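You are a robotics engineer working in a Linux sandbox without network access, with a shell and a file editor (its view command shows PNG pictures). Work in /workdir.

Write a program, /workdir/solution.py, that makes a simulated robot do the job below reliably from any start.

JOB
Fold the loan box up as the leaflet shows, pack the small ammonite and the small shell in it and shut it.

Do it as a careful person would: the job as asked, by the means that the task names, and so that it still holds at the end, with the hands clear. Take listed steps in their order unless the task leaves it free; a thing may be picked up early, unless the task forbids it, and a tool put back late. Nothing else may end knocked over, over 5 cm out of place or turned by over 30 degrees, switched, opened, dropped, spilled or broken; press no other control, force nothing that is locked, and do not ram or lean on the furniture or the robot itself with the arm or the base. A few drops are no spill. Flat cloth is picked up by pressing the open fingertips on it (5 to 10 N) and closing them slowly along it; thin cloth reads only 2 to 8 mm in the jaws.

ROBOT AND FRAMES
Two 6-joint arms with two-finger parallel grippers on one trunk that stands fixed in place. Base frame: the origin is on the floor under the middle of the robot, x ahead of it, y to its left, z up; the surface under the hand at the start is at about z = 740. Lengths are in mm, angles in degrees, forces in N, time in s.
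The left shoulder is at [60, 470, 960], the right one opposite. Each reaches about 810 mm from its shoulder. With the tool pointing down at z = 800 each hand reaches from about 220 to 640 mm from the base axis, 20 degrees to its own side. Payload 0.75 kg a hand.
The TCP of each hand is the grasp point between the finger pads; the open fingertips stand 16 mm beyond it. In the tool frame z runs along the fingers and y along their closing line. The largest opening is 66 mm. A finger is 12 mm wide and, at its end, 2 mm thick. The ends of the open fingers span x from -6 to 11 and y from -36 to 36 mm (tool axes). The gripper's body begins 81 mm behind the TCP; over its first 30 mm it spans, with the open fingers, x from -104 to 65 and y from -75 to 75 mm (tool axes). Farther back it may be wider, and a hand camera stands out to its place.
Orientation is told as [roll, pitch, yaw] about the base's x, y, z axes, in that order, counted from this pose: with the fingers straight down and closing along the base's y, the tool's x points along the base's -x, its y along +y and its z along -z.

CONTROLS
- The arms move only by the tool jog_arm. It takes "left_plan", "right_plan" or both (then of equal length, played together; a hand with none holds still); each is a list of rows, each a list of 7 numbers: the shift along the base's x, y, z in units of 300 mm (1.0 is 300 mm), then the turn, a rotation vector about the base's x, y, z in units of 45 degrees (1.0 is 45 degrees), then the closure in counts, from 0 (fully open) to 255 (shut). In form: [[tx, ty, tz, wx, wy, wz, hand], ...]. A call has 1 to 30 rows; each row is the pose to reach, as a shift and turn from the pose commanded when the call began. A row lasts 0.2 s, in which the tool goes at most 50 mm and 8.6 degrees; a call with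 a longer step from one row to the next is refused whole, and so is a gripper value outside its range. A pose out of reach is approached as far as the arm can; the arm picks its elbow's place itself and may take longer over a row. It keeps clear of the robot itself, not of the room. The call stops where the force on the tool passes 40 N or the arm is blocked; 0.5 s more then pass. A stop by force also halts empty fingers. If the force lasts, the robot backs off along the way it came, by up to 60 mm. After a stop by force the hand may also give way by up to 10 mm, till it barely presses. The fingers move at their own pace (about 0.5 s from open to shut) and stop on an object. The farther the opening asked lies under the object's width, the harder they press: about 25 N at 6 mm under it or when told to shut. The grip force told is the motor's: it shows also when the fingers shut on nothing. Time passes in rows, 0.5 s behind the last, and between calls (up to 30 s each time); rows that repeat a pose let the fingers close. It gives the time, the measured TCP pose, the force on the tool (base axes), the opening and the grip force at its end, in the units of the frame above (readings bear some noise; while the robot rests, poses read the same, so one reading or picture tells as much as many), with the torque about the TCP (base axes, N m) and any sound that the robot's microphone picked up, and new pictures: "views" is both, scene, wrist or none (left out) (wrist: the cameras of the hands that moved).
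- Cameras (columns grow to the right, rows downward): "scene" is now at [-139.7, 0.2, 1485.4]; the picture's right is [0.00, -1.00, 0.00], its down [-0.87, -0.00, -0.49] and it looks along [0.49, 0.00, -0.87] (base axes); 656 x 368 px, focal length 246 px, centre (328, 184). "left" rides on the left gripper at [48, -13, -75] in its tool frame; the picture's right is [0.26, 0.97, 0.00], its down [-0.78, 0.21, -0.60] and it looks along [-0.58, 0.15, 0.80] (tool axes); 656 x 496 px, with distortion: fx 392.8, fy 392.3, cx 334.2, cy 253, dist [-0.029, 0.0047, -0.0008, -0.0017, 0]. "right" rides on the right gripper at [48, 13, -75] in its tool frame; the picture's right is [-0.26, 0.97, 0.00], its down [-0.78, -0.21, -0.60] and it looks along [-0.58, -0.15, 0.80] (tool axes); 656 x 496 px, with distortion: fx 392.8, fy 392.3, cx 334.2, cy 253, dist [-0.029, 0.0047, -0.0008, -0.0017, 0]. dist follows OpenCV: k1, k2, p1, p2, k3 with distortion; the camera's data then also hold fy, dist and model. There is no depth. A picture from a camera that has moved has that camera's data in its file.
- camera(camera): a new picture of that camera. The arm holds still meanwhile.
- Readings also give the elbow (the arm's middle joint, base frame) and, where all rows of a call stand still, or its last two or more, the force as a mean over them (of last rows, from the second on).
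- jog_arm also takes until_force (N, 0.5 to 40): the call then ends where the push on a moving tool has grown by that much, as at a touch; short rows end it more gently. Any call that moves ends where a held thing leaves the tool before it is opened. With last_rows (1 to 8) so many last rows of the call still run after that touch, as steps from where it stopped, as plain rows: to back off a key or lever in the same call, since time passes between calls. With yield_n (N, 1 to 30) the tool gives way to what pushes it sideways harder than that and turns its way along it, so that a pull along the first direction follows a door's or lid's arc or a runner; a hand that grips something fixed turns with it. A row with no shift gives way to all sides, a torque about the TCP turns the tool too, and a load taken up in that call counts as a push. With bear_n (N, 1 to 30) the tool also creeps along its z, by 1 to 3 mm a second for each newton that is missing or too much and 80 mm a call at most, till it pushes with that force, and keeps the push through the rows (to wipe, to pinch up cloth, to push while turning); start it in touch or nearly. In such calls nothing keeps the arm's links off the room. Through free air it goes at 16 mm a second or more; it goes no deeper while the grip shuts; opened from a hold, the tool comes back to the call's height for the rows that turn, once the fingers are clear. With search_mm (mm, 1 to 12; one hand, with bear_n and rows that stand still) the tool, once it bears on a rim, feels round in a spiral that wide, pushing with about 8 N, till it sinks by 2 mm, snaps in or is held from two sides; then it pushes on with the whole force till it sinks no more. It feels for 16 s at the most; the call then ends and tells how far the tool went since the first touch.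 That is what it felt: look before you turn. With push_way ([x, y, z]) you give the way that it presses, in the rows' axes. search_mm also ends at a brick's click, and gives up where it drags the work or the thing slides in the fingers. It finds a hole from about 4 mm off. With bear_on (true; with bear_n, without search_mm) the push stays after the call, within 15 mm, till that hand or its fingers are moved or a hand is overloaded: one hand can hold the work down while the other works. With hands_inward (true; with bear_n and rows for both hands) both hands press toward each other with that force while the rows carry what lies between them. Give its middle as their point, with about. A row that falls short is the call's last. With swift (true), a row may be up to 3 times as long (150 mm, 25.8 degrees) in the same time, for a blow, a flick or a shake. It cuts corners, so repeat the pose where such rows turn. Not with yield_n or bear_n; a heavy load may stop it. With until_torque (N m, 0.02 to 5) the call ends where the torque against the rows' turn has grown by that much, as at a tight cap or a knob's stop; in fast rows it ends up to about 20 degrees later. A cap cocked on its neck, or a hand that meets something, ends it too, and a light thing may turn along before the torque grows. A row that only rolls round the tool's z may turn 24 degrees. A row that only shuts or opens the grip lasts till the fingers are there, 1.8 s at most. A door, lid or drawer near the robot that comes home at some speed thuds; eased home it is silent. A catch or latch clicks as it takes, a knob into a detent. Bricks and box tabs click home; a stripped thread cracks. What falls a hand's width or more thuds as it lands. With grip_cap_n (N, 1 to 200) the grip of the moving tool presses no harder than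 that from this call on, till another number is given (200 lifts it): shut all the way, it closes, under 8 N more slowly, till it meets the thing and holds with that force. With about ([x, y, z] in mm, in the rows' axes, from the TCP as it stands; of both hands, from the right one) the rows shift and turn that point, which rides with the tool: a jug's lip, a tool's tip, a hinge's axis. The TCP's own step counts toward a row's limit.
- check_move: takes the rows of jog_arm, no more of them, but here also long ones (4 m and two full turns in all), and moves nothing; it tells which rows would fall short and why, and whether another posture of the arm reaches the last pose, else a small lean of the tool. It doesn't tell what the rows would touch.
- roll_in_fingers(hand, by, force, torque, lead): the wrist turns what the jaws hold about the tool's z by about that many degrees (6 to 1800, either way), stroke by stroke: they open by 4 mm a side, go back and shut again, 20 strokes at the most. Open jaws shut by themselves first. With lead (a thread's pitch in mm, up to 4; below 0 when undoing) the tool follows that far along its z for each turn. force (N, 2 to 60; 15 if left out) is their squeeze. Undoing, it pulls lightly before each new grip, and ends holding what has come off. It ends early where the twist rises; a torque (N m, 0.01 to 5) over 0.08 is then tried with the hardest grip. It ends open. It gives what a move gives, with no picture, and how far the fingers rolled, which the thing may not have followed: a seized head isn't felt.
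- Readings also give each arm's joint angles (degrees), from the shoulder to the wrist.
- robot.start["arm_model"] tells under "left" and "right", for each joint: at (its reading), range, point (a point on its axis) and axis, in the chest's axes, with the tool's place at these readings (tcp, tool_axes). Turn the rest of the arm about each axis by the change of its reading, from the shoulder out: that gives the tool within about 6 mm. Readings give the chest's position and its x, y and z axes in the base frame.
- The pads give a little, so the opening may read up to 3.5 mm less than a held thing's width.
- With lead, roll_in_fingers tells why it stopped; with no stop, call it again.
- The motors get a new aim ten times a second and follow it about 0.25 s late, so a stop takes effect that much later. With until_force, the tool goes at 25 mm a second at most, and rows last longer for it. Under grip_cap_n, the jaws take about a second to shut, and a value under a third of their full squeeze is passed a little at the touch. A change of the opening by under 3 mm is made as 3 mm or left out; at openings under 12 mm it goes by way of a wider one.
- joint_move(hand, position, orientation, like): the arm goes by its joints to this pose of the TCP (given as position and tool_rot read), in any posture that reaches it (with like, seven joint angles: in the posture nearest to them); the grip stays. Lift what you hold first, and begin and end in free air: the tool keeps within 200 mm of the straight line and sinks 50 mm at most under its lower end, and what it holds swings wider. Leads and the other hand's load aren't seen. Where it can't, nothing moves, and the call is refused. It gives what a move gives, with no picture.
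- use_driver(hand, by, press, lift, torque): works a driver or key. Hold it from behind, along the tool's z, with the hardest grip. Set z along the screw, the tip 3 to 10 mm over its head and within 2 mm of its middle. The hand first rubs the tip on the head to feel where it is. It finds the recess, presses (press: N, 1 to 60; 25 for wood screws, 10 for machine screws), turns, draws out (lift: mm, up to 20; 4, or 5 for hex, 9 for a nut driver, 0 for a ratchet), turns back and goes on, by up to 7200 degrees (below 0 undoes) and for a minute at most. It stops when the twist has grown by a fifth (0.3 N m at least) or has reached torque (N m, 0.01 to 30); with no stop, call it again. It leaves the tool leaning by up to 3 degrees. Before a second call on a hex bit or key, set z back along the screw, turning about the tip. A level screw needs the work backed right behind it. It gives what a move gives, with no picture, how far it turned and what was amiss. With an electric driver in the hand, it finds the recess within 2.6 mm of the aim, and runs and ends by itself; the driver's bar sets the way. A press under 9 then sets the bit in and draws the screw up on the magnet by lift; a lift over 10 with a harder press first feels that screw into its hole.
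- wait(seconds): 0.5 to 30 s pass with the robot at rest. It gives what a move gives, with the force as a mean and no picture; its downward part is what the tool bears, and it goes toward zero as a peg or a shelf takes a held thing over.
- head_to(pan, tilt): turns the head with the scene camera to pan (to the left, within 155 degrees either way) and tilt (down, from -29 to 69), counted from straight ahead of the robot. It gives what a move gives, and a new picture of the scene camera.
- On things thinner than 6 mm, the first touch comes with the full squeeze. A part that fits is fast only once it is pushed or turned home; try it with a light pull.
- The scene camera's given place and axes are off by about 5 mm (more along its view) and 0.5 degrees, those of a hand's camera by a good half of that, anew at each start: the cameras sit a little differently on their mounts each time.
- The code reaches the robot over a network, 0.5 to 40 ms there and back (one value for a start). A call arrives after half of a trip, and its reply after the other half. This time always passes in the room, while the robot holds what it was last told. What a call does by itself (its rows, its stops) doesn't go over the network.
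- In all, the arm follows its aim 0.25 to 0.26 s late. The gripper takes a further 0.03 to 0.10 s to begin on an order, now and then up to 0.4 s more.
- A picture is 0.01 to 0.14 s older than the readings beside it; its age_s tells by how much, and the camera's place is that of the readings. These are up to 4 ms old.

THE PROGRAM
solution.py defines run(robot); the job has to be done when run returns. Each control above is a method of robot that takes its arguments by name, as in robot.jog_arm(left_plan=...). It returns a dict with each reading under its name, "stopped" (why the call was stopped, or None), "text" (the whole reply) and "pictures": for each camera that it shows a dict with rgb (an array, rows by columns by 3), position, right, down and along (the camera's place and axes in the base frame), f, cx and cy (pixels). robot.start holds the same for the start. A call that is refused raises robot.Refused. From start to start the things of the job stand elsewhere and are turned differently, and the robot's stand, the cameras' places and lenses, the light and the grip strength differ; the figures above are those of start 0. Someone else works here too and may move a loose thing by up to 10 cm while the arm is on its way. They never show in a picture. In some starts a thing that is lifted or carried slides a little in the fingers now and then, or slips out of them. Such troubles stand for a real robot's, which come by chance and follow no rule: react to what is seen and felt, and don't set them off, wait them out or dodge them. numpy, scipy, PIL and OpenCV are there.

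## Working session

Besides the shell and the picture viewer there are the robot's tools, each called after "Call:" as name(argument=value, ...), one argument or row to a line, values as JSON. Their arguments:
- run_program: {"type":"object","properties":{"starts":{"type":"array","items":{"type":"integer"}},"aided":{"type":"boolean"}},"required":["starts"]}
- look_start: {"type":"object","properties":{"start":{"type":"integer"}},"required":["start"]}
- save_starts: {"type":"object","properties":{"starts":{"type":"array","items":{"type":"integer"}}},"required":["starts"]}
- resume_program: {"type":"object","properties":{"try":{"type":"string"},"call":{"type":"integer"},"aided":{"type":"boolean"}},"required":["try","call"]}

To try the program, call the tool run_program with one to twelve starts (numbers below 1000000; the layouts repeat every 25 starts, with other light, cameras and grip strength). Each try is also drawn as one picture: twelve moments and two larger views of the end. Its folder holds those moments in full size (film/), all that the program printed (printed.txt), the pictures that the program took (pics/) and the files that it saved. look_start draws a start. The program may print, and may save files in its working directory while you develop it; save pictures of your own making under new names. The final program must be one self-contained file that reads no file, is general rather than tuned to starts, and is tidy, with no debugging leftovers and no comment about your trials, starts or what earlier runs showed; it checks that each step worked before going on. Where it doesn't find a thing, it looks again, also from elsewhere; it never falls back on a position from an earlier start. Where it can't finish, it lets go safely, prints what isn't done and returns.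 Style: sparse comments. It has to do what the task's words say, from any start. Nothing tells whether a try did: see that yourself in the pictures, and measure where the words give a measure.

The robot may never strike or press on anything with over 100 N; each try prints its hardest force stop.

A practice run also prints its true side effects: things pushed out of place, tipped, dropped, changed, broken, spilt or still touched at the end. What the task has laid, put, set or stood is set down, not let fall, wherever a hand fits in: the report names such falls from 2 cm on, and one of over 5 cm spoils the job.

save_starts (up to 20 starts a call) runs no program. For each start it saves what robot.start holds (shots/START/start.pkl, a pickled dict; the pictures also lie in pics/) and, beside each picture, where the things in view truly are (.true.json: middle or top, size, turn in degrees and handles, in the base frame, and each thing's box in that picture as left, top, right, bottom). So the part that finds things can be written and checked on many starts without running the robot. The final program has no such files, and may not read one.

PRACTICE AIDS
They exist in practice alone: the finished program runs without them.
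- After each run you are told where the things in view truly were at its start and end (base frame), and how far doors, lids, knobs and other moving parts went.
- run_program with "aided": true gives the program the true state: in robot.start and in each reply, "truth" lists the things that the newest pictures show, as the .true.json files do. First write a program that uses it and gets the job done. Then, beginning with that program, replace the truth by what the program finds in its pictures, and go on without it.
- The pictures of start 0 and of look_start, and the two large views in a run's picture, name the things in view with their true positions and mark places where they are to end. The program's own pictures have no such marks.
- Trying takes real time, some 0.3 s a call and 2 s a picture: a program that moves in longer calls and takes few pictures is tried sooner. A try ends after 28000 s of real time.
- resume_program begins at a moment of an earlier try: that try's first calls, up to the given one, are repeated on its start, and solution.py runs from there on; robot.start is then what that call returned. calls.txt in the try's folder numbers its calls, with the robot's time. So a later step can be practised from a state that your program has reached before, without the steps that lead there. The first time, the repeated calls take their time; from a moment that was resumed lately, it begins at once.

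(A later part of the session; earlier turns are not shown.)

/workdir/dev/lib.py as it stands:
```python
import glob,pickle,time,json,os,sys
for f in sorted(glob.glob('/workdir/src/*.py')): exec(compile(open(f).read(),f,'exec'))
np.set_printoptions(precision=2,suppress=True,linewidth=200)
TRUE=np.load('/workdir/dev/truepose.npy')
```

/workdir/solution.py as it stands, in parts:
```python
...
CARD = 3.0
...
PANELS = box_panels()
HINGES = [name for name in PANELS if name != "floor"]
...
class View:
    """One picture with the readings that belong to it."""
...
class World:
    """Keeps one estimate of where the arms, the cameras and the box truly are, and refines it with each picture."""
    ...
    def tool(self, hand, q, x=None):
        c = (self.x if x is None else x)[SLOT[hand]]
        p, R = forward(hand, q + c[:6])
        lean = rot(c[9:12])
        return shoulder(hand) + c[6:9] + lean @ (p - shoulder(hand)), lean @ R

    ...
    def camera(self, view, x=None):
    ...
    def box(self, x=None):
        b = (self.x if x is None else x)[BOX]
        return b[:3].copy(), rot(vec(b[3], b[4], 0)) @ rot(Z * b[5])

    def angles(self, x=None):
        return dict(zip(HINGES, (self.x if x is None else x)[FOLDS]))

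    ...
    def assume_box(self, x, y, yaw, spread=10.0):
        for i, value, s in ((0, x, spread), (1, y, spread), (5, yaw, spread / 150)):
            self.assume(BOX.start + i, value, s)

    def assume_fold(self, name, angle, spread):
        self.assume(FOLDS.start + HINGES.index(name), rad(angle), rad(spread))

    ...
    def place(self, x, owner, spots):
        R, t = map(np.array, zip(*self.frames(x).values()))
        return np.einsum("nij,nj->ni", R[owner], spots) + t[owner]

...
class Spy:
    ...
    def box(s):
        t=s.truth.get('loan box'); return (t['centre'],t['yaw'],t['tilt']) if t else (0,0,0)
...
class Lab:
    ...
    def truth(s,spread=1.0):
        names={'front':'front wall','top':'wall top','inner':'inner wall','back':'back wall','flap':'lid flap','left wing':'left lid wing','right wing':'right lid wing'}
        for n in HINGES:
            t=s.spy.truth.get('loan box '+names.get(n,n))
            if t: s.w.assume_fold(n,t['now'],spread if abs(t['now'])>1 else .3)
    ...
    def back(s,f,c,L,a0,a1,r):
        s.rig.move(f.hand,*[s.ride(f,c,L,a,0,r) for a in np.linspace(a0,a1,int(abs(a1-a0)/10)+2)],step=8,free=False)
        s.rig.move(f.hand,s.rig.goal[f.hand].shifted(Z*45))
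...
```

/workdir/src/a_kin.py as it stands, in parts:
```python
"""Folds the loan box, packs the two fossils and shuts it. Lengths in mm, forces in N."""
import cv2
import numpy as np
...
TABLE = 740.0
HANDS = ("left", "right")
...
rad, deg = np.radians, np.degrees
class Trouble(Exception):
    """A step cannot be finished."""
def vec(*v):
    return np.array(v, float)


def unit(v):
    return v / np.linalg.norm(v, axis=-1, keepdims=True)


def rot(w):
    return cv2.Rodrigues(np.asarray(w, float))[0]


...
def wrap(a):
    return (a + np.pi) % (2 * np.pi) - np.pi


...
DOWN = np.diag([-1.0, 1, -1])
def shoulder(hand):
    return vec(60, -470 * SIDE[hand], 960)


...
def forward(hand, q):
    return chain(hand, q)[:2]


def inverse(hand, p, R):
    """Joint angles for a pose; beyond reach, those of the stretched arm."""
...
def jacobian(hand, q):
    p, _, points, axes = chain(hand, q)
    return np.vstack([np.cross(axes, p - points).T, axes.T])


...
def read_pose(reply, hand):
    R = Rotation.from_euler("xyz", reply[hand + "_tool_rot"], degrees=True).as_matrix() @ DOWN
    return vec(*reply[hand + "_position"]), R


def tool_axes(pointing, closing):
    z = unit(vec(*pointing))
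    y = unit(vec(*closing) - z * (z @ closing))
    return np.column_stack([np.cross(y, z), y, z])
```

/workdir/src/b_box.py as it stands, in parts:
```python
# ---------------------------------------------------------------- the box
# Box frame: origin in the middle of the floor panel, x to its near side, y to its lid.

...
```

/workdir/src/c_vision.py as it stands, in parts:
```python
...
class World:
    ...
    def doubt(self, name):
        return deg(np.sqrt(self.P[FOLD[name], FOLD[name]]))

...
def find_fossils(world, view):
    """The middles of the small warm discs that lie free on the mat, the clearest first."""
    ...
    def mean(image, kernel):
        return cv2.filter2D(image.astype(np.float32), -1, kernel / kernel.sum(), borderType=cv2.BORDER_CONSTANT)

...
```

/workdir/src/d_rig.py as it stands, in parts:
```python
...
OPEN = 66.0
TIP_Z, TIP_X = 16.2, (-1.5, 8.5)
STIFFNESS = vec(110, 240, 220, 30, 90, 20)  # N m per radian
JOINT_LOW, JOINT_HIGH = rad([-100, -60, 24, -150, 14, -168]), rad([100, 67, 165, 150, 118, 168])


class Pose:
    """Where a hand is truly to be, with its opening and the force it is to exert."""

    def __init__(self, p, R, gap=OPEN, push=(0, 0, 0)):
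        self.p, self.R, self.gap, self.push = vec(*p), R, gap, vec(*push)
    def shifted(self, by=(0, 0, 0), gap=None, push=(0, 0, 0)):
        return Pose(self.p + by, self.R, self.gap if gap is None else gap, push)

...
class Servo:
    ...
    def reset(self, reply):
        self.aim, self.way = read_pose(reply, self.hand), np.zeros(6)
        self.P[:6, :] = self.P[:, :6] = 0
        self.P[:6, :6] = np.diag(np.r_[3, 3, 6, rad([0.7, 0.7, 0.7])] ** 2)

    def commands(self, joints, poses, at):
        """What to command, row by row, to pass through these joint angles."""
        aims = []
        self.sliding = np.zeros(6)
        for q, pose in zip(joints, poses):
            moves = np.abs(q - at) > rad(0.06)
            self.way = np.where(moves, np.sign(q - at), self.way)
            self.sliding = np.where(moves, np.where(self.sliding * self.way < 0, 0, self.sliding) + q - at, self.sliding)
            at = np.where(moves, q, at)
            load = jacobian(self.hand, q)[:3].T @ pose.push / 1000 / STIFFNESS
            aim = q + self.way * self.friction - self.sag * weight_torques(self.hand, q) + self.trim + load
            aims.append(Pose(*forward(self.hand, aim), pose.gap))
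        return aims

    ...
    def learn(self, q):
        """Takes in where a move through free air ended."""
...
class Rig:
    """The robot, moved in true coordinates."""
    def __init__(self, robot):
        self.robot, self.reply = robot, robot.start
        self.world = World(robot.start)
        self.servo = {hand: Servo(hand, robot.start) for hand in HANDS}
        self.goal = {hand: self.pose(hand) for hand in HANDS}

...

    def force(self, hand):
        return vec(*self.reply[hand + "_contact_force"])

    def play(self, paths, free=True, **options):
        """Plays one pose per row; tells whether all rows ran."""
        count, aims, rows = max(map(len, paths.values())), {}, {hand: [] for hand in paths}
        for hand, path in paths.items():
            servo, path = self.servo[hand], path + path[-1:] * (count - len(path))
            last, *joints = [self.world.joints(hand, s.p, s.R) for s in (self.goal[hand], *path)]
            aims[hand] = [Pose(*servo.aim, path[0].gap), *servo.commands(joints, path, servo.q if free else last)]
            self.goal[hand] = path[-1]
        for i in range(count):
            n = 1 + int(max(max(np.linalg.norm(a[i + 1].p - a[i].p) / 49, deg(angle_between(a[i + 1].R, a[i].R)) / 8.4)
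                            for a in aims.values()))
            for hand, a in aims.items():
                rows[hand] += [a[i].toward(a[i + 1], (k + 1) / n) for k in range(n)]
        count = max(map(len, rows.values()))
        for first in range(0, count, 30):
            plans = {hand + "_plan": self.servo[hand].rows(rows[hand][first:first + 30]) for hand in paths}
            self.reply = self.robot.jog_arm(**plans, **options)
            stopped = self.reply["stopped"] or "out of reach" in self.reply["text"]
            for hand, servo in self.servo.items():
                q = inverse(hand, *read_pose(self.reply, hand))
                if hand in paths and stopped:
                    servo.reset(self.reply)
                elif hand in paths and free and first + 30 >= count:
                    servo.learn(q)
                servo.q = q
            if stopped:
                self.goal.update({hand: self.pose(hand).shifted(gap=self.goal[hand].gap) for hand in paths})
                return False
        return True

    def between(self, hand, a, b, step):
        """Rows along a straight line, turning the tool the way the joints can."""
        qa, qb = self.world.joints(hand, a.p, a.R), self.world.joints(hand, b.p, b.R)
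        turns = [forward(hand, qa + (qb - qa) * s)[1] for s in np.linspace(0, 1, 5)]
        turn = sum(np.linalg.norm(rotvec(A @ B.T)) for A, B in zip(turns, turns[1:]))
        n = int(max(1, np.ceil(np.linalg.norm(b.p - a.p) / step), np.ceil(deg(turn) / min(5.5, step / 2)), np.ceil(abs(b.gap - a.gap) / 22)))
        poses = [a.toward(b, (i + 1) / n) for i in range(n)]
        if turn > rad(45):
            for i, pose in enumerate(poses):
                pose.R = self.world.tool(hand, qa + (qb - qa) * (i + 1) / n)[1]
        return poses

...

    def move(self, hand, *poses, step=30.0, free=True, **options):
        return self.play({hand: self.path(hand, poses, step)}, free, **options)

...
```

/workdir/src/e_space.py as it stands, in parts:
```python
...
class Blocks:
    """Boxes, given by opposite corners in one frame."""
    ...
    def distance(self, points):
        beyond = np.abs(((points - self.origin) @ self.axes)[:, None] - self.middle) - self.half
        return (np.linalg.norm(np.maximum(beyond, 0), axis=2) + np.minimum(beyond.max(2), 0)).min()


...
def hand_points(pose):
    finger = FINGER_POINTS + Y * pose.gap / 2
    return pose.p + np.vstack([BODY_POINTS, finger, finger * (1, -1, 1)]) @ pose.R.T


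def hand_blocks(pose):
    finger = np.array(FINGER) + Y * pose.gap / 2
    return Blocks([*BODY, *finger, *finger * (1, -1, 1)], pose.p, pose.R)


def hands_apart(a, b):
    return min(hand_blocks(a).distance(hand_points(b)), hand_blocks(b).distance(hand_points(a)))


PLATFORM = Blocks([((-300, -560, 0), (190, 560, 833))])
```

```bash
cd /workdir && python3 - <<'E'
s=open('src/d_rig.py').read()
s=s.replace('''JOINT_LOW, JOINT_HIGH = rad([-100, -60, 24, -150, 14, -168]), rad([100, 67, 165, 150, 118, 168])
''','''JOINT_LOW, JOINT_HIGH = rad([-100, -60, 24, -150, 14, -168]), rad([100, 67, 165, 150, 118, 168])
JOINT_PLAY = rad([60, 2.7, 10, 20, 7, 6])


class Stopped(Trouble):
    """The robot ended a move early."""
''')
s=s.replace('''            aims.append(Pose(*forward(self.hand, aim), pose.gap))''','''            aim = np.clip(aim, JOINT_LOW - JOINT_PLAY, JOINT_HIGH + JOINT_PLAY)
            aims.append(Pose(*forward(self.hand, aim), pose.gap))''')
a=s.index('    def play(self'); b=s.index('        count, aims, rows =')
s=s[:a]+'''    def play(self, paths, free=True, **options):
        """Plays one pose per row, for one hand or both; `free` tells that the last pose touches nothing."""
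'''+s[b:]
a=s.index('            stopped = self.reply'); b=s.index('    def between(')
s=s[:a]+'''            self.clicks += self.reply["text"].count("click")
            for hand, servo in self.servo.items():
                q = inverse(hand, *read_pose(self.reply, hand))
                if self.reply["stopped"]:
                    servo.reset(self.reply)
                elif hand in paths and free and first + 30 >= count:
                    servo.learn(q)
                servo.q = q
            if self.reply["stopped"]:
                self.goal = {hand: self.pose(hand) for hand in HANDS}
                raise Stopped(self.reply["stopped"])

'''+s[b:]
s=s.replace('''        self.robot, self.reply = robot, robot.start
''','''        self.robot, self.reply, self.clicks = robot, robot.start, 0
''')
a=s.index('    def move(self')
s=s[:a]+'''    def move(self, hand, *poses, step=30.0, **options):
        self.play({hand: self.path(hand, poses, step)}, **options)

    def push(self, hand, *poses, step=8.0, **options):
        self.move(hand, *poses, step=step, free=False, **options)

    def grip(self, hand, gap, rows=5, **options):
        """Opens or shuts the fingers on the spot, and tells their opening."""
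        goal = self.goal[hand]
        self.play({hand: [goal.shifted(gap=gap, push=goal.push)] * rows}, free=False, **options)
        return self.pose(hand).gap

    def settle(self, hand, within=0.8):
        for _ in range(4):
            if np.linalg.norm(self.pose(hand).p - self.goal[hand].p) < within:
                break
            self.play({hand: [self.goal[hand]]})

    def view(self, name):
        return View(name, self.robot.camera(camera=name), self.reply)


def tip(R, gap=0.0, finger=0):
    """From the TCP to the lowest corner of a fingertip (finger: its sign along the tool's y)."""
    share = np.clip(0.5 - 3 * R[2, 0], 0, 1)
    return R @ vec(TIP_X[0] + (TIP_X[1] - TIP_X[0]) * share, finger * gap / 2, TIP_Z)


def touching(R, point, push=(0, 0, 0), gap=0.0, outward=None):
    """The pose with the fingertips at a point; with `outward`, only the finger that lies that way."""
    finger = 0 if outward is None else np.sign(R[:, 1] @ outward)
    return Pose(point - tip(R, gap, finger), R, gap, push)


def pinching(R, point, push=(0, 0, 0), gap=0.0):
    """The pose with a point midway between the ends of the fingers."""
    return Pose(point - R @ vec(np.mean(TIP_X), 0, TIP_Z), R, gap, push)


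def posture(toward, lean, closing, camera=-1):
    """Tool axes for fingers that point down and lean toward a direction; the camera is behind (-1) or ahead (1)."""
    R = tool_axes(toward * np.sin(rad(lean)) - Z * np.cos(rad(lean)), closing)
    return R if R[:, 0] @ toward * camera > 0 else R * (-1, -1, 1)


'''
s=s.replace('''    def force(self, hand):
        return vec(*self.reply[hand + "_contact_force"])

''','')
open('src/d_rig.py','w').write(s)
s=open('src/e_space.py').read()
s=s[:s.index('PLATFORM =')]+'''PLATFORM = Blocks([((-300, -560, 0), (190, 560, 833))])


def room_for(pose):
    """How far a hand stays from the robot's platform and from the leaflet that leans back behind the work."""
    points = hand_points(pose)
    return min(PLATFORM.distance(points), (530 + 0.7 * (points[:, 2] - TABLE) - points[:, 0]).min())


'''
open('src/e_space.py','w').write(s)
E
cat > src/f_hands.py <<'E'
# ---------------------------------------------------------------- getting about

OTHER = {"left": "right", "right": "left"}
INWARD = {"left": -Y, "right": Y}
PARKED = {"left": Pose((300, 430, 960), DOWN), "right": Pose((300, -430, 960), DOWN)}
BLANK_MIDDLE = vec(0, 56, 0)


def level(direction):
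    return unit(direction * (1, 1, 0))


class Hands:
    """What the two hands do at every step: travel, look, hold the box down and shift it."""

    def __init__(self, robot):
        self.rig = Rig(robot)
        self.world = self.rig.world
        self.random = np.random.default_rng(0)
        self.holder = None

    def on_box(self, x, y, z=CARD / 2):
        origin, axes = self.world.box()
        return origin + axes @ vec(x, y, z)

    def reaches(self, hand, pose):
        q = self.world.joints(hand, pose.p, pose.R)
        return (JOINT_LOW < q).all() and (q < JOINT_HIGH).all()

    def fits(self, hand, pose):
        return self.reaches(hand, pose) and room_for(pose) > 20 and hands_apart(pose, self.rig.goal[OTHER[hand]]) > 20

    def travel(self, hand, pose):
        """Goes up, across and down to a pose; by way of the arm's own side if the other hand is near."""
        frames = list(self.world.frames().values())
        top = max(TABLE + 55, *((solid @ frames[i][0][2]).max() + frames[i][1][2] for i, solid in SOLIDS))
        a, b = (s.shifted(Z * max(0, top + 45 - s.p[2])) for s in (self.rig.goal[hand], pose))
        other = self.rig.goal[OTHER[hand]]
        for aside in (0, 80, 160):
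            c, d = (s.shifted(-INWARD[hand] * aside) for s in (a, b))
            if all(hands_apart(s, other) > 15 for s in self.rig.between(hand, c, d, 40)[:-1]):
                break
        self.rig.move(hand, *((a, c, d, b, pose) if aside else (a, b, pose)), step=40)

    def park(self, *hands):
        for hand in hands:
            self.travel(hand, PARKED[hand])

    def withdraw(self, hand):
        """Opens the fingers a little and draws them back along their length."""
        goal = self.rig.goal[hand]
        gap = min(OPEN, self.rig.pose(hand).gap + 14)
        self.rig.push(hand, goal.shifted(gap=gap), goal.shifted(gap=gap), goal.shifted(gap=gap),
                      goal.shifted(Z * 15 - goal.R[:, 2] * 35, gap), step=12, grip_cap_n=200)

    def take_in(self, view, hinges=()):
        """Fits the box to a view: near where it should be, else farther off, else with other angles."""
        world = self.world
        known = world.x.copy(), world.P.copy()
        for spread, reach, give in ((5, 30, 2.9), (50, 130, 2.9), (10, 50, 12)):
            world.assume_box(spread)
            for name in HINGES:
                if name not in hinges:
                    world.assume_fold(name, world.angle(name), give if world.angle(name) > 3 else give / 10)
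            if world.update(view, reach):
                return True
            world.x, world.P = known[0].copy(), known[1].copy()
        return False

    def see(self, hand, spot=(0, 0), measure=(), check=()):
        """Looks at a spot of the box, from other sides if need be, till the box and the hinges to measure are found."""
        found = False
        for turn, height in ((0, 190), (50, 190), (-50, 190), (0, 270), (90, 230), (-90, 230)):
            heading = rot(Z * rad(turn)) @ INWARD[hand]
            pose = Pose(self.on_box(*spot) + (Z - 0.8 * heading) * height, posture(heading, 0, np.cross(Z, heading)))
            if not self.fits(hand, pose):
                continue
            self.travel(hand, pose)
            found |= self.take_in(self.rig.view(hand), (*measure, *check))
            if found and all(self.world.doubt(name) < 3 for name in measure):
                return
        if not found and not self.take_in(self.rig.view("scene"), (*measure, *check)):
            raise Trouble("the box is not to be seen")

    def calibrate(self, hand, count):
        """Looks at the flat blank in many postures, from which the arm's and the camera's errors follow."""
        eye, axes = self.world.mount[hand]
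        poses, joints = [], []
        for _ in range(4000):
            spot = self.on_box(*self.random.uniform((-40, -100), (40, 200)))
            toward = rot(Z * self.random.uniform(-1.2, 1.2)) @ level(spot - shoulder(hand))
            R = posture(toward, self.random.uniform(0, 42), np.cross(Z, toward)) @ rot(Z * self.random.uniform(-3, 3))
            sight = unit(R @ (axes[:, 2] - 0.15 * axes[:, 1]))
            pose = Pose(spot - sight * self.random.uniform(190, 330) - R @ eye, R)
            if sight[2] < -0.65 and 840 < pose.p[2] < 1000 and pose.p[0] > 280 and self.fits(hand, pose):
                poses.append(pose)
                joints.append(self.world.joints(hand, pose.p, pose.R))
            if len(poses) == 80:
                break
        joints, chosen = np.array(joints) * (2, 2, 1, 1, 2, 1), [0]
        while len(chosen) < min(count, len(poses)):
            chosen.append(np.linalg.norm(joints[:, None] - joints[chosen], axis=2).min(1).argmax())
        seen = 0
        for i in sorted(chosen, key=lambda i: joints[i, 5]):
            self.travel(hand, poses[i])
            view = self.rig.view(hand)
            seen += self.world.update(view, 60) or self.take_in(view)
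        self.park(hand)
        return seen

    def hold(self, hand, x, y, force, lean=40, camera=-1):
        """Presses a spot of the box onto the table."""
        self.let_go()
        pose = touching(posture(INWARD[hand], lean, X, camera), self.on_box(x, y), gap=24)
        self.make_way(hand, pose)
        self.travel(hand, pose.shifted(Z * 6))
        self.rig.settle(hand, 1.5)
        self.holder = hand, pose.shifted(push=-force * Z)
        self.rig.push(*self.holder, step=3)

    def brace(self, force):
        """The holding hand's row for taking up a push of the working hand."""
        hand, pose = self.holder
        return pose.shifted(push=pose.push + force)

    def let_go(self):
        if self.holder:
            hand, pose = self.holder
            self.holder = None
            self.rig.push(hand, pose.shifted(), pose.shifted(Z * 30))

    def make_way(self, hand, pose):
        """Sends the other hand to its own side if it is near where this one is to go."""
        other = self.rig.goal[OTHER[hand]]
        if min(hands_apart(other, pose.shifted(Z * up)) for up in (0, 80, 160)) < 50:
            self.travel(OTHER[hand], other.shifted(-INWARD[OTHER[hand]] * 150 + Z * 30))

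    def arrange(self, x, y, spots, lean):
        """Drags the box till its floor is at (x, y) and its lid points to the right."""
        self.let_go()
        for _ in range(8):
            error = vec(x, y, np.pi) - self.world.x[PLANAR]
            error[2] = wrap(error[2])
            if np.hypot(*error[:2]) < 10 and abs(error[2]) < rad(4):
                return
            self.drag(*self.plan_drag(error, spots, lean))
            self.see("right", (0, 40))
        raise Trouble("the box does not follow the fingers")

    def plan_drag(self, error, spots, lean):
        """Two fingertips' places on the box, for as much of the way as both hands reach."""
        start = self.world.x[PLANAR]
        middles = [vec(*pose[:2], TABLE + CARD) + rot(Z * pose[2]) @ BLANK_MIDDLE for pose in (start, start + error)]

        def carried(spot, share):
            middle = middles[0] + (middles[1] - middles[0]) * share
            return middle + rot(Z * (start[2] + error[2] * share)) @ (vec(*spot, 0) - BLANK_MIDDLE)

        def tracks(hand, share):
            for spot in spots:
                points = np.array([carried(spot, share * s) for s in np.linspace(0, 1, 5)])
                toward = level(points[2] - shoulder(hand) + INWARD[hand] * 400)
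                poses = [touching(posture(toward, lean, np.cross(Z, toward)), point) for point in points]
                if points[:, 0].min() > 265 and all(self.reaches(hand, s) and room_for(s) > 12 for s in poses):
                    yield points, poses

        def worth(pair):
            (a, _), (b, _) = pair
            stretch = max(np.linalg.norm(p - shoulder(hand), axis=1).max() for p, hand in zip((a, b), HANDS))
            return min(np.linalg.norm(a[0] - b[0]), 200) - 0.5 * stretch

        for share in (1, 0.6, 0.35, 0.2):
            rights = list(tracks("right", share))
            for (_, left), (_, right) in sorted(((a, b) for a in tracks("left", share) for b in rights),
                                                key=worth, reverse=True):
                if min(map(hands_apart, left, right)) > 25 and (left[0].p - right[0].p)[1] > 0:
                    return {"left": left, "right": right}, (*carried((0, 0), share)[:2], start[2] + error[2] * share)
        raise Trouble("the box is out of reach")

    def drag(self, tracks, end):
        rig = self.rig
        for hand, track in tracks.items():
            self.make_way(hand, track[0])
            self.travel(hand, track[0].shifted(Z * 6))
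            rig.settle(hand, 2)
        count = 1 + int(max(np.linalg.norm(t[-1].p - t[0].p) for t in tracks.values()) / 28)
        rows = {}
        for hand, track in tracks.items():
            push = 2 * level(track[-1].p - track[0].p) - 10 * Z
            rows[hand] = [track[0].shifted(Z * 3), track[0], *(track[0].shifted(push=-f * Z) for f in (5, 10, 10)),
                          *(a.toward(b, (k + 1) / count).shifted(push=push)
                            for a, b in zip(track, track[1:]) for k in range(count)),
                          *(track[-1].shifted(push=-f * Z) for f in (10, 5, 0)),
                          *(track[-1].shifted(Z * up) for up in (5, 15, 35))]
        rig.play(rows, free=False)
        self.world.assume_box(8, end)


E
cat > src/g_job.py <<'E'
# ---------------------------------------------------------------- the job

class Crease:
    """A hinge as it lies now; angles count from its parent's plane, in degrees."""

    def __init__(self, world, name, along=0.0, beyond=0.0):
        panel = PANELS[name]
        R, t = world.frames()[panel.parent]
        self.out, self.up = R @ panel.outward, R[:, 2]
        self.axis = np.cross(self.out, self.up)
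        self.origin = t + R @ panel.pivot + along * self.axis + beyond * self.out

    def ray(self, angle):
        return self.out * np.cos(rad(angle)) + self.up * np.sin(rad(angle))

    def at(self, r, angle):
        return self.origin + r * self.ray(angle)

    def turned(self, R, angle):
        return rot(self.axis * rad(angle)) @ R


FLAT_SPOTS = [(0, y) for y in (-150, -95, -30, 30, 95, 150, 210, 265)] + [
    (x, y) for x in (-105, 105) for y in (-95, 0, 95)] + [(x, y) for x in (-55, 55) for y in (-145, 150, 220)]
TRAY_SPOTS = [(0, 30), (0, 200)]
FAR_PLACE, NEAR_PLACE = 345, 392
TRAY_Y, LID_Y = 10, 115
SHELF = vec(380, 270, TABLE + FOSSIL_HEIGHT / 2)


class Job(Hands):
    def steps(self):
        return [("find the box", self.find_box), ("clear a space for folding", self.clear_space),
                ("lay the blank straight", self.lay_straight), ("raise the sides", self.raise_sides),
                ("fold the ears in", self.fold_ears), ("raise the front wall", self.raise_front),
                ("lock the front wall", self.lock_front), ("raise the lid's wings and flap", self.raise_wings),
                ("pack the fossils", self.pack), ("shut the lid", self.shut)]

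    def retries(self, count, failure):
        """Numbers the attempts at something, and gives up after the last."""
        yield from range(count)
        raise Trouble(failure)

    @contextmanager
    def attempt(self):
        """After a move that the robot ended early, both hands let go."""
        try:
            yield
        except Stopped:
            self.holder = None
            for hand in HANDS:
                self.withdraw(hand)

    def scene_views(self):
        """Pictures from the head, first straight ahead and then to the sides."""
        self.let_go()
        self.park(*HANDS)
        for pan in (0, 25, -25):
            yield View("scene", self.rig.robot.head_to(pan=pan, tilt=61), self.rig.reply)

    def find_box(self):
        for _ in self.retries(3, "the blank is not to be seen"):
            for view in self.scene_views():
                self.world.assume_box(15, self.world.find_box(view, self.world.x, 300, np.pi)[1][PLANAR])
                if self.world.update(view):
                    break
            if min(self.calibrate(hand, 7) for hand in HANDS) >= 4:
                return

    def lay_straight(self):
        self.see("right", (0, 40))
        self.arrange(FAR_PLACE, TRAY_Y, FLAT_SPOTS, 30)
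        self.park("left")
        for hand in reversed(HANDS):
            self.calibrate(hand, 7)

    # ------------------------------------------------------------ fossils

    def fossils(self, count):
        """Where the fossils on the mat lie, as the head sees them."""
        found = []
        for view in self.scene_views():
            found = max(found, find_fossils(self.world, view)[:count], key=len)
            if len(found) == count:
                break
        return found

    def clear_space(self):
        """Sets the fossils to the left of where the box is folded."""
        for _ in self.retries(8, "the fossils are in the way"):
            fossils = self.fossils(2)
            if len(fossils) < 2:
                continue
            fossils.sort(key=lambda fossil: fossil[1])
            if fossils[0][1] > SHELF[1] - 28:
                return
            with self.attempt():
                self.set_aside(*fossils)

    def grasps(self, fossil, others):
        """The hands and poses that can take a fossil, the most upright first."""
        for lean in (0, 12, 24, 36, 45):
            for hand in HANDS:
                if hand == "right" and lean < 24:
                    continue
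                toward = level(fossil - shoulder(hand))
                for turn in (0, 30, -30, 60, -60, 90, -90):
                    heading = rot(Z * rad(turn)) @ toward
                    R = posture(heading, lean, np.cross(Z, heading))
                    pose = pinching(R, fossil + R[:, 2] * 6, gap=OPEN)
                    if (self.reaches(hand, pose) and PLATFORM.distance(hand_points(pose)) > 12
                            and all(hand_blocks(pose).distance(other[None]) > 34 for other in others)):
                        yield hand, pose

    def pick(self, fossil, others):
        """Takes a fossil after a last look from just above it; gives the hand and the fossil's middle, or None."""
        for _ in range(3):
            hand, pose = next(self.grasps(fossil, others), (None, None))
            if not hand:
                raise Trouble("a fossil is out of reach")
            self.travel(hand, pose.shifted(-pose.R[:, 2] * 70))
            seen = [f for f in find_fossils(self.world, self.rig.view(hand)) if np.linalg.norm(f - fossil) < 40]
            if not seen:
                return None
            shift, fossil = seen[0] - fossil, seen[0]
            if np.linalg.norm(shift) < 20:
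                break
        pose = pose.shifted(shift)
        self.rig.move(hand, pose.shifted(-pose.R[:, 2] * 30))
        self.rig.settle(hand, 2)
        self.rig.push(hand, pose, step=10)
        if self.rig.pose(hand).p[2] < pose.p[2] + 7 and 33 < self.rig.grip(hand, 0, 7, grip_cap_n=15) < 57:
            return hand, fossil
        self.withdraw(hand)
        return None

    def set_down(self, hand, pose):
        width = self.rig.pose(hand).gap
        self.rig.move(hand, pose.shifted(Z * 8), step=15)
        self.rig.settle(hand, 2)
        self.rig.push(hand, pose.shifted(-Z), step=4)
        self.rig.grip(hand, min(OPEN, width + 12), 4, grip_cap_n=200)
        self.rig.move(hand, self.rig.goal[hand].shifted(Z * 70), step=15)

    def set_aside(self, fossil, other):
        taken = self.pick(fossil, [other])
        if not taken:
            return
        hand, fossil = taken
        held, frames = self.rig.goal[hand], self.world.frames()
        card = [Blocks(PANELS[name].bounds, t, R) for name, (R, t) in frames.items()]
        spots = [vec(x, y, fossil[2]) for x in range(290, 541, 10) for y in range(-100, 281, 10)]
        for spot in sorted(spots, key=lambda spot: np.linalg.norm((spot - SHELF) * (0.1, 1, 0))):
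            pose = held.shifted(spot - fossil)
            if (np.linalg.norm(spot - other) > 95 and min(piece.distance(spot[None]) for piece in card) > 45
                    and self.reaches(hand, pose) and PLATFORM.distance(hand_points(pose)) > 12):
                self.rig.move(hand, held.shifted(Z * 30), pose.shifted(Z * 30), step=20)
                self.set_down(hand, pose)
                return
        self.set_down(hand, held)

    # ------------------------------------------------------------ folding with a fingertip

    def edge_posture(self, hand, crease, lean, camera):
        """Fingers that open across a crease, tilted so that only the outer one reaches the table."""
        toward = crease.axis * np.sign(crease.axis @ (crease.origin - shoulder(hand)))
        return crease.turned(posture(toward, lean, crease.out, camera), -9)

    def pry(self, hand, R, crease, span, force, to=45):
        """Presses a fingertip against the edge of a flat panel and lifts the panel by friction."""
        rig, holder = self.rig, self.holder[0]

        def edge(angle, push=0.0, lift=0.0, sink=0.0, off=0.0):
            point = crease.at(span + off, angle) - Z * sink
            return touching(R, point, lift * crease.ray(angle + 90) - push * crease.ray(angle), OPEN, crease.out)

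        self.travel(hand, edge(0, sink=-4, off=8))
        rig.settle(hand)
        rig.play({hand: [edge(0, sink=3, off=6)] * 2 + [edge(0, 4, sink=3)] * 2}, free=False)
        arc = [edge(0, force * k, sink=3) for k in (0.55, 0.85, 1)]
        arc += [edge(angle, force, 4 * min(1, angle / 15), 1) for angle in range(3, to + 1, 3)]
        rig.play({hand: arc, holder: [self.brace(crease.out * force * k) for k in (0.2, 0.4, 0.55)]}, free=False)
        rig.play({hand: [edge(to, force * k, 3) for k in (0.65, 0.3, 0)] + [edge(to - 5, off=13)] * 2,
                  holder: [self.brace(crease.out * force * k) for k in (0.35, 0.15, 0)]}, free=False)

    def sweep(self, hand, R, crease, span, start, to, force, r, tilt=0.0):
        """Pushes a raised panel over with the outer finger, holds it there and lets it spring back."""
        def ride(angle, force):
            if angle > 60:
                return touching(crease.turned(R, -np.interp(angle, (90, 140), (0, tilt))),
                                crease.at(r, angle) - crease.ray(angle + 90) * CARD / 2, crease.ray(angle + 90) * force,
                                np.interp(angle, (60, 90, 130), (OPEN, 40, 14)), crease.out)
            depth = min(span - r, span * np.sin(rad(angle)) - 3)
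            return touching(R, crease.at(span, angle) - crease.ray(80) * depth,
                            crease.ray(155) * force / np.sin(rad(min(90, angle + 25))), OPEN, crease.out)

        def arc(a, b, force):
            return [ride(angle, force) for angle in np.linspace(a, b, int(abs(b - a) / 10) + 2)]

        beside = ride(start, 0).shifted(crease.out * 12)
        if np.linalg.norm(self.rig.goal[hand].p - beside.p) > 110:
            self.travel(hand, beside.shifted(Z * 20))
        self.rig.move(hand, beside, step=10)
        self.rig.push(hand, *arc(start, to, force))
        self.rig.robot.wait(seconds=5)
        self.rig.push(hand, *arc(to, 0.5 * to, 0))
        self.rig.move(hand, self.rig.goal[hand].shifted(Z * 45 + crease.out * 5))

    def fold(self, name, holding, to, least, force, lean, camera=-1, along=0.0, tilt=0.0):
        """Folds a panel up with the right hand, so far over that it springs back to about `least` degrees or more."""
        panel, world = PANELS[name], self.world
        spot = (0, 0 if panel.parent == "floor" else 185)
        for n in self.retries(6, f"the {name} does not stay up"):
            with self.attempt():
                if not self.holder or n == 0:
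                    self.hold("left", *holding)
                    self.see("right", spot, [name])
                crease, angle = Crease(world, name, along), world.angle(name)
                R = self.edge_posture("right", crease, lean, camera)
                if angle < 15:
                    self.pry("right", R, crease, panel.span, 17 + n)
                start = 20 if angle < 15 else angle - 10
                self.sweep("right", R, crease, panel.span, start, to, force, 0.75 * panel.span, tilt)
            world.assume_fold(name, 0.59 * to, 35)
            self.see("right", spot, [name])
            if world.angle(name) > least - 2 * n:
                return
            if world.angle(name) > 0.45 * to:
                to, force = to + 4, force + 1.5

    def raise_sides(self):
        self.fold("far side", (-30, 0, 24), 147, 82, 5, 20)
        self.arrange(NEAR_PLACE, TRAY_Y, TRAY_SPOTS, 20)
        self.fold("near side", (30, 0, 24), 147, 82, 5, 20)

    # ------------------------------------------------------------ ears

    def turn_ear(self, hand, name):
        """Pinches an ear from above and turns it well past its place."""
        world, rig, side = self.world, self.rig, PANELS[name].parent
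        world.assume_fold(side, 86, 5)
        crease, start = Crease(world, name), max(0, world.angle(name))
        R = tool_axes(-crease.axis * np.sign(crease.axis[2]), crease.up)

        def at(angle, gap=0.0):
            return pinching(crease.turned(R, angle), crease.at(36, angle), gap=gap)

        def roll(angle):
            return abs(world.joints(hand, at(angle).p, at(angle).R)[5])

        if roll(75) > np.pi / 2:
            R = R * (-1, -1, 1)
        self.travel(hand, at(start, 40).shifted(Z * 35))
        rig.settle(hand, 1.5)
        rig.move(hand, at(start, 40), step=10)
        if rig.grip(hand, 0, 6, grip_cap_n=16) > 0.8:
            rig.play({hand: [at(angle) for angle in np.linspace(start, 150, 22)]}, free=False)
            rig.robot.wait(seconds=5)
            rig.play({hand: [at(angle) for angle in np.linspace(150, 88, 10)]}, free=False)
        rig.grip(hand, 26, 3, grip_cap_n=200)
        rig.move(hand, rig.goal[hand].shifted(Z * 50))

    def fold_ears(self):
        for end, hand, y in (("back", "right", -150), ("front", "left", 120)):
            self.let_go()
            for name in (f"far {end} ear", f"near {end} ear"):
                for _ in self.retries(4, f"the {name} does not stay in"):
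                    with self.attempt():
                        if not self.holder:
                            self.hold(OTHER[hand], 0, y, 12)
                            self.see(hand)
                        self.turn_ear(hand, name)
                    self.world.assume_fold(name, 86, 30)
                    self.see(hand, check=[name])
                    if self.world.angle(name) > 55:
                        self.world.assume_fold(name, 86, 3)
                        break

    # ------------------------------------------------------------ front wall

    def raise_front(self):
        world = self.world
        for n in self.retries(5, "the front wall does not stay up"):
            with self.attempt():
                if not self.holder or n == 0:
                    self.hold("right", 0, 40, 22, 45)
                    self.see("left", (0, -60))
                crease = Crease(world, "front")
                R = self.edge_posture("left", crease, 0, -1)
                if world.angle("front") + world.angle("inner") < 8:
                    self.pry("left", R, Crease(world, "front", beyond=52.4), 50.8, 16 + n, 54)
                self.sweep("left", R, crease, 101, 7, 92, 2.5 + 0.5 * n, 86)
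            for name, angle, spread in (("front", 41, 18), ("top", 4, 3), ("inner", 16, 8)):
                world.assume_fold(name, angle, spread)
            self.see("left", (0, -90), ["front", "inner"], ["top"])
            if world.angle("front") > 25:
                return

    def lock_front(self):
        pass

    def raise_wings(self):
        pass

    def pack(self):
        pass

    def shut(self):
        pass


def run(robot):
    job = Job(robot)
    steps = job.steps()
    try:
        while steps:
            steps[0][1]()
            steps.pop(0)
    except (Trouble, robot.Refused) as trouble:
        print(f"Stopped: {trouble}. Not done: " + "; ".join(name for name, _ in steps) + ".")
E
sed -i 's/^import cv2$/from contextlib import contextmanager\n\nimport cv2/' src/a_kin.py
cat > dev/harness.py <<'E'


# ======== development harness
import pickle, time, traceback
np.set_printoptions(precision=1,suppress=True,linewidth=200)
TN={'front':'front wall','top':'wall top','inner':'inner wall','back':'back wall','flap':'lid flap','far wing':'left lid wing','near wing':'right lid wing'}
TN={n:'loan box '+TN.get(n,n.replace('near','right').replace('far','left')) for n in HINGES}
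SHORT={n:(''.join(w[0] for w in n.split()).upper() if ' ' in n else n) for n in HINGES}
LOG=[]; BRIEF=[]
def note(*a): LOG.append(' '.join(map(str,a))); open('log.txt','a').write(LOG[-1]+'\n')
def brief(*a): note(*a); BRIEF.append(LOG[-1])
class Spy:
    def __init__(s,robot): s.r=robot; s.start=robot.start; s.Refused=robot.Refused; s.n=0; s.truth={}; s.old={}; s.see(robot.start); s.t=0; s.pics=0
    def see(s,r):
        for t in r.get('truth') or []: s.truth[t['name']]=t
    def __getattr__(s,name):
        def f(**kw):
            r=getattr(s.r,name)(**kw); s.n+=1; s.see(r); s.t=r.get('time',s.t); s.pics+=bool(r.get('pictures'))
            odd=[l for l in r['text'].split('\n') if l and l!='taken' and not l.startswith(('left_','right_','time','chest','head','left joints','right joints','stops so far'))]
            if odd: brief(f'   [{s.n}]',' | '.join(odd)[:150])
            if name!='camera':
                fr=[x.name for x in traceback.extract_stack() if x.name not in ('play','move','push','f','run','grip','settle','checked','<lambda>')][-2:]
                extra=''
                for h in HANDS:
                    if h+'_plan' in kw and not TRACE.isdisjoint(fr):
                        p=JOB.rig.pose(h); p=Pose(*JOB.world.tool(h,inverse(h,*read_pose(r,h)))); o,B=JOB.world.box(); g=JOB.rig.goal[h]
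                        extra+=f" {h[0]} tip{(p.p+p.R@vec(3.5,0,TIP_Z)-o)@B} e{(p.p-g.p)@B} F{vec(*r[h+'_contact_force'])@B} g{r[h+'_finger_gap']}"
                n=s.news()
                if n or extra: note(f'  {s.n}',fr[-1],n,extra)
            return r
        return f
    def now(s):
        d={SHORT[n]:round(s.truth[TN[n]]['now']) for n in HINGES if TN[n] in s.truth}
        t=s.truth.get('loan box')
        if t: d['box']=(int(t['centre'][0]),int(t['centre'][1]),int(t['yaw'])); d['tilt']=t['tilt']
        for k in ('ammonite','shell'):
            if 'small '+k in s.truth: d[k]=tuple(map(int,s.truth['small '+k]['centre']))
        return d
    def news(s):
        now=s.now(); ch={k:v for k,v in now.items() if np.abs(np.subtract(v,s.old.get(k,0))).max()>1.5}; s.old.update(ch)
        return ' '.join(f'{k}={v}'.replace(' ','') for k,v in ch.items())
def freeze(o):
    if type(o).__name__ in ('World','Servo','Pose','Rig','Job'): return ('@',type(o).__name__,{k:freeze(v) for k,v in o.__dict__.items() if k!='robot'})
    if isinstance(o,dict): return {k:freeze(v) for k,v in o.items()}
    if isinstance(o,(list,tuple)): return type(o)(map(freeze,o))
    return o
def thaw(o):
    if isinstance(o,tuple) and len(o)==3 and isinstance(o[0],str) and o[0]=='@':
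        c=globals()[o[1]]; n=c.__new__(c); n.__dict__.update({k:thaw(v) for k,v in o[2].items()}); return n
    if isinstance(o,dict): return {k:thaw(v) for k,v in o.items()}
    if isinstance(o,(list,tuple)): return type(o)(map(thaw,o))
    return o
_update=World.update; _view=View.__init__
def _v(s,name,reply,readings):
    _view(s,name,reply,readings); s.raw=(name,{'pictures':{name:reply['pictures'][name]}},{k:v for k,v in readings.items() if k.endswith(('position','tool_rot'))})
View.__init__=_v
def _u(w,view,reach=0):
    before=freeze(w); before=pickle.loads(pickle.dumps(before)); w.quality=(0,0,0); ok=_update(w,view,reach); spy=JOB.rig.robot; t=spy.now(); text=''
    bad=not ok
    if ok and 'box' in t:
        text=f"box{w.x[PLANAR][:2]-t['box'][:2]} {deg(wrap(w.x[PLANAR][2]-rad(t['box'][2]))):.1f}"
    for n in HINGES:
        if ok and (abs(w.angle(n)-t.get(SHORT[n],w.angle(n)))>3 or w.doubt(n)>3 or before[2]['P'][FOLD[n],FOLD[n]]>rad(3)**2): text+=f" {SHORT[n]}={w.angle(n):.0f}~{w.doubt(n):.0f}({t.get(SHORT[n])})"
    note(f' see{spy.n}',view.name[0],reach,'ok' if ok else 'NO',*np.round(w.quality).astype(int),text)
    if KEEP or bad: pickle.dump((view.raw,before,reach,t),open(f'view{spy.n}_{reach}.pkl','wb'))
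    return ok
World.update=_u
_play=Rig.play
def checked(s,paths,*a,**k):
    for h,path in paths.items():
        o=s.goal[OTHER[h]]; qs=[s.world.joints(h,p.p,p.R) for p in path]; qs=np.array([q+jacobian(h,q)[:3].T@p.push/1000/STIFFNESS for q,p in zip(qs,path)])
        apart=min(hands_apart(p,o) for p in path[::2]) if len(paths)==1 else 99; plat=min(PLATFORM.distance(hand_points(p)) for p in path[::2])
        over=deg(np.maximum(JOINT_LOW-JOINT_PLAY-qs,qs-JOINT_HIGH-JOINT_PLAY).max(0))
        if apart<8 or plat<8 or over.max()>0: brief(f'  !{s.robot.n+1}',[x.name for x in traceback.extract_stack()][-4:-1],h,f'apart {apart:.0f} platform {plat:.0f}',*[f'q{i+1}+{v:.1f}' for i,v in enumerate(over) if v>0])
    return _play(s,paths,*a,**k)
Rig.play=checked
def save(name,i): pickle.dump((freeze(JOB),i,JOB.rig.robot.n,JOB.rig.robot.truth),open(f'{name}.pkl','wb')); brief('==',name,'call',JOB.rig.robot.n,f't={JOB.rig.robot.t:.0f}',*[f'{k}={v}'.replace(' ','') for k,v in JOB.rig.robot.now().items() if v and len(BRIEF)>=0 and SHOW])
def run(robot):
    global JOB
    spy=Spy(robot); first=0
    if FROM:
        import glob
        options=[pickle.load(open(f,'rb')) for f in glob.glob('/workdir/runs/'+FROM+'.pkl')]
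        state,first,spy.n,spy.truth=min(options,key=lambda o: np.abs(np.subtract(o[0][2]['rig'][2]['reply']['left_position'],robot.start['left_position'])).sum()+abs(o[0][2]['rig'][2]['reply']['time']-robot.start['time']))
        spy.see(robot.start); JOB=thaw(state); JOB.rig.robot=spy; spy.news()
    else: JOB=Job(spy)
    try:
        if 'experiment' in globals(): experiment(JOB)
        else:
            for i,(name,step) in enumerate(JOB.steps()):
                if first<=i<=UNTIL: step(); save(f's{i+1}',i+1)
    except Exception as e:
        brief('FAILED',traceback.format_exc()[-500:] if not isinstance(e,Trouble) else repr(e)); 
        try: save('end',first)
        except Exception: pass
    print('\n'.join(BRIEF[-TAIL:]))
FROM=None; UNTIL=99; TRACE=set(); KEEP=False; SHOW=False; TAIL=12
E
cat > dev/mk.sh <<'E'
#!/bin/bash
# usage: mk.sh 'settings' [experiment file]
cd /workdir; cat src/*.py dev/harness.py > solution.py; echo "$1" >> solution.py; [ -n "$2" ] && cat dev/$2.py >> solution.py; python3 -m py_compile solution.py
E
cat > dev/fake.py <<'E'
# dry run of solution.py against an ideal robot with make-believe sight, to catch slips of the pen and poses out of reach
import sys,pickle,os,numpy as np,json,glob
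os.makedirs('/tmp/dry',exist_ok=True); os.chdir('/tmp/dry')
from scipy.spatial.transform import Rotation
G={}; exec(compile(open('/workdir/solution.py').read(),'solution.py','exec'),G)
TRUE=np.load('/workdir/dev/truepose.npy')
class Refused(Exception): pass
class Fake:
    Refused=Refused
    def __init__(s,start): s.start=start; s.r=dict(start); s.r['stopped']=None; s.r['text']=''
    def jog_arm(s,**kw):
        s.r=dict(s.r); s.r['text']='click' if 'lock_front' in [x.name for x in G['traceback'].extract_stack()] and s.quiet else ''; s.r.pop('pictures',None)
        for h in ('left','right'):
            if h+'_plan' in kw:
                rows=np.array(kw[h+'_plan']); assert len(rows)<=30; s.r['time']+=len(rows)*.2+.5
                p,R=G['read_pose'](s.r,h); p=p+rows[-1,:3]*300; R=G['rot'](np.radians(rows[-1,3:6]*45))@R
                s.r[h+'_position']=list(p); s.r[h+'_tool_rot']=list(Rotation.from_matrix(R@G['DOWN']).as_euler('xyz',degrees=True)); s.r[h+'_finger_gap']=max(2.2,66*(1-rows[-1,6]/255))
                if rows[-1,6]>250:
                    for i,f in enumerate(s.fossils):
                        if np.linalg.norm(f-p)<25 and h not in s.held: s.held[h]=(i,f-p)
                    if h in s.held: s.fossils[s.held[h][0]]=p+s.held[h][1]; s.r[h+'_finger_gap']=45
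                else: s.held.pop(h,None)
        return s.r
    def __getattr__(s,n): return lambda **kw: {**s.r,'pictures':s.start['pictures']}
S=G['Servo']; rows0=S.rows
def commands(self,joints,poses,at):
    self.sliding=np.zeros(6); return [G['Pose'](*G['forward'](self.hand,q),p.gap) for q,p in zip(joints,poses)]
def rows(self,aims):
    self.aim=G['read_pose'](F.r,self.hand); return rows0(self,aims)
S.commands=commands; S.rows=rows; S.learn=lambda s,q: None
def update(w,view,reach=0):
    for n in G['HINGES']: w.assume_fold(n,w.angle(n),1)
    return True
G['World'].update=update; G['find_fossils']=lambda w,v: [f.copy() for f in F.fossils if min(np.abs(f-w.box()[0])[:2]<70)==0]
G['Spy'].see=lambda s,r: None
for n in sys.argv[1:] or ['1']:
    st=pickle.load(open(f'/workdir/shots/{n}/start.pkl','rb')); F=Fake(st); F.quiet=False; F.held={}
    th={t['name']:t for f in glob.glob(f'/workdir/shots/{n}/pics/*.true.json') for t in json.load(open(f))['things']}
    F.fossils=[np.array(t['centre'],float) for k,t in th.items() if k.startswith('small')]
    G['BRIEF'].clear(); G['TAIL']=1000; G['print']=lambda s: print(n,'\n'.join([l for l in s.split('\n')[:-1] if not l.startswith('==')]+s.split('\n')[-1:])[:1500]); G['run'](F)
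E
dev/mk.sh && time python3 dev/fake.py 1 0
```

```text
1   !100 ['pry', 'travel', 'move'] right apart -7 platform 143
  !101 ['raise_sides', 'fold', 'pry'] right apart -7 platform 188
  !104 ['fold', 'sweep', 'move'] right apart -13 platform 191
  !105 ['sweep', 'push', 'move'] right apart -15 platform 135
  !107 ['sweep', 'push', 'move'] right apart -15 platform 135
  !108 ['fold', 'sweep', 'move'] right apart -17 platform 169
  !109 ['see', 'travel', 'move'] right apart -18 platform 143
FAILED Trouble('the box is out of reach')
== end call 111 t=250
0   !116 ['pry', 'travel', 'move'] right apart -7 platform 143
  !117 ['raise_sides', 'fold', 'pry'] right apart -7 platform 188
  !120 ['fold', 'sweep', 'move'] right apart -13 platform 191
  !121 ['sweep', 'push', 'move'] right apart -15 platform 135
  !123 ['sweep', 'push', 'move'] right apart -15 platform 135
  !124 ['fold', 'sweep', 'move'] right apart -17 platform 169
  !125 ['see', 'travel', 'move'] right apart -18 platform 143
FAILED Trouble('the box is out of reach')
== end call 127 t=317
real	0m9.400s
user	0m9.127s
sys	0m0.191s
```

```bash
cd /workdir && for r in 022 023; do echo "## $r"; awk '/^def run\(robot\)/{p=1} p' runs/${r}_start1/solution.py | cut -c1-220; done; cat > dev/t.py <<'E'
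exec(open('/workdir/dev/lib.py').read())
for lean in (15,20,25):
  for C in ((345,10),(392,10),(392,115),(345,115)):
    P=[]
    for hand,y in (('left',30),('right',200)):
        p=vec(C[0],C[1]-y,743); toward=level(p-shoulder(hand)+INWARD[hand]*400); s=touching(posture(toward,lean,np.cross(Z,toward)),p); P.append(s)
        print(lean,C,hand,deg(inverse(hand,s.p,s.R)).round(),end=' ')
    print(round(hands_apart(*P)))
E
python3 dev/t.py
```

```text
## 022
def run(robot):
    spy,rig=resume(robot,'021_start1/a'); w=rig.world; L=Lab(spy,rig); L.holding('left')
    c=Crease(w,'right side'); f=L.edge_finger('right',c); h='right'; Ln=49.4
    travel(rig,h,f.at(c.at(Ln+8,0)+Z*6),830,0); rig.settle(h); L.show('over',f)
    print(deg(rig.servo[h].q),f.R[:,2])
    spy.camera(camera='scene'); spy.camera(camera='right')
    e=lambda a,push,dz,lift=0,r=Ln: f.at(c.at(r,a)+Z*dz,lift*c.ray(a+90)-push*c.ray(a))
    for dz in (2,0,-2,-4,-7): rig.play({h:[e(0,0,dz,r=Ln+8)]},free=False); L.show(dz,f)
    spy.camera(camera='right')
    rig.play({h:[e(0,0,-3,r=Ln+4),e(0,4,-3)]},free=False); L.show('in',f)
    rig.play({h:[e(0,9,-3),e(0,14,-3)],'left':[L.brace(c.out*4),L.brace(c.out*8)]},free=False); L.show('push',f)
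    spy.camera(camera='right')
    for a in (3,6,9,15): rig.play({h:[e(a,14,-1,4*a/15)]},free=False); L.show(a,f)
    spy.camera(camera='right')
## 023
def run(robot):
    try: go(robot)
    except SystemExit: print('FAILED')
def go(robot):
    spy,rig=resume(robot,'021_start1/a'); w=rig.world; L=Lab(spy,rig); L.holding('left',24)
    view=Pose((370,-170,860),natural(w,'right',vec(370,-170,860),lean(85,0,X)))
    c=Crease(w,'right side'); f=L.edge_finger('right',c)
    L.lift(f,c,49.4,18,4); L.need('right side',10); L.sweep(f,c,49.4,19,145,4.5,36); spy.wait(seconds=30); L.show('held',f); L.back(f,c,49.4,145,55,36); L.show('rest')
    rig.move('right',rig.goal['right'].shifted(Z*20),view); L.release(); L.hold('left',0,-150,force=12); L.look('right')
    save_state(rig,spy,'a')
    L.ear('right','left back ear',False); L.need('left back ear',50); L.ear('right','right back ear',True,wait=10)
    rig.move('right',view); L.look('right'); L.release(); rig.move('left',rig.goal['left'].shifted(vec(0,60,100)))
    save_state(rig,spy,'b')
15 (345, 10) left [ 59.  49.  73.   5.  44. -17.] 15 (345, 10) right [ 42.  26. 119.  18.  22. -42.] -2
15 (392, 10) left [ 55.  54.  63.   5.  49. -18.] 15 (392, 10) right [ 37.  30. 111.  15.  26. -40.] -2
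15 (392, 115) left [ 47.  40.  92.   9.  35. -26.] 15 (392, 115) right [ 47.  40.  92.   9.  35. -26.] -2
15 (345, 115) left [ 52.  36. 100.   9.  30. -26.] 15 (345, 115) right [ 52.  36. 100.   9.  30. -26.] -3
20 (345, 10) left [ 58.  46.  79.   8.  35. -20.] 20 (345, 10) right [ 40.  26. 123.  34.  16. -59.] 14
20 (392, 10) left [ 54.  51.  70.   8.  40. -21.] 20 (392, 10) right [ 36.  29. 115.  28.  20. -53.] 15
20 (392, 115) left [ 47.  38.  96.  15.  27. -33.] 20 (392, 115) right [ 47.  38.  96.  15.  27. -33.] 13
20 (345, 115) left [ 51.  34. 104.  17.  23. -33.] 20 (345, 115) right [ 51.  34. 104.  17.  23. -33.] 12
25 (345, 10) left [ 58.  45.  85.  13.  27. -25.] 25 (345, 10) right [ 39.  25. 127.  63.  13. -88.] 37
25 (392, 10) left [ 54.  49.  76.  13.  32. -25.] 25 (392, 10) right [ 35.  29. 118.  49.  16. -74.] 37
25 (392, 115) left [ 46.  37. 101.  26.  21. -44.] 25 (392, 115) right [ 46.  37. 101.  26.  21. -44.] 37
25 (345, 115) left [ 50.  33. 109.  30.  17. -47.] 25 (345, 115) right [ 50.  33. 109.  30.  17. -47.] 37
```

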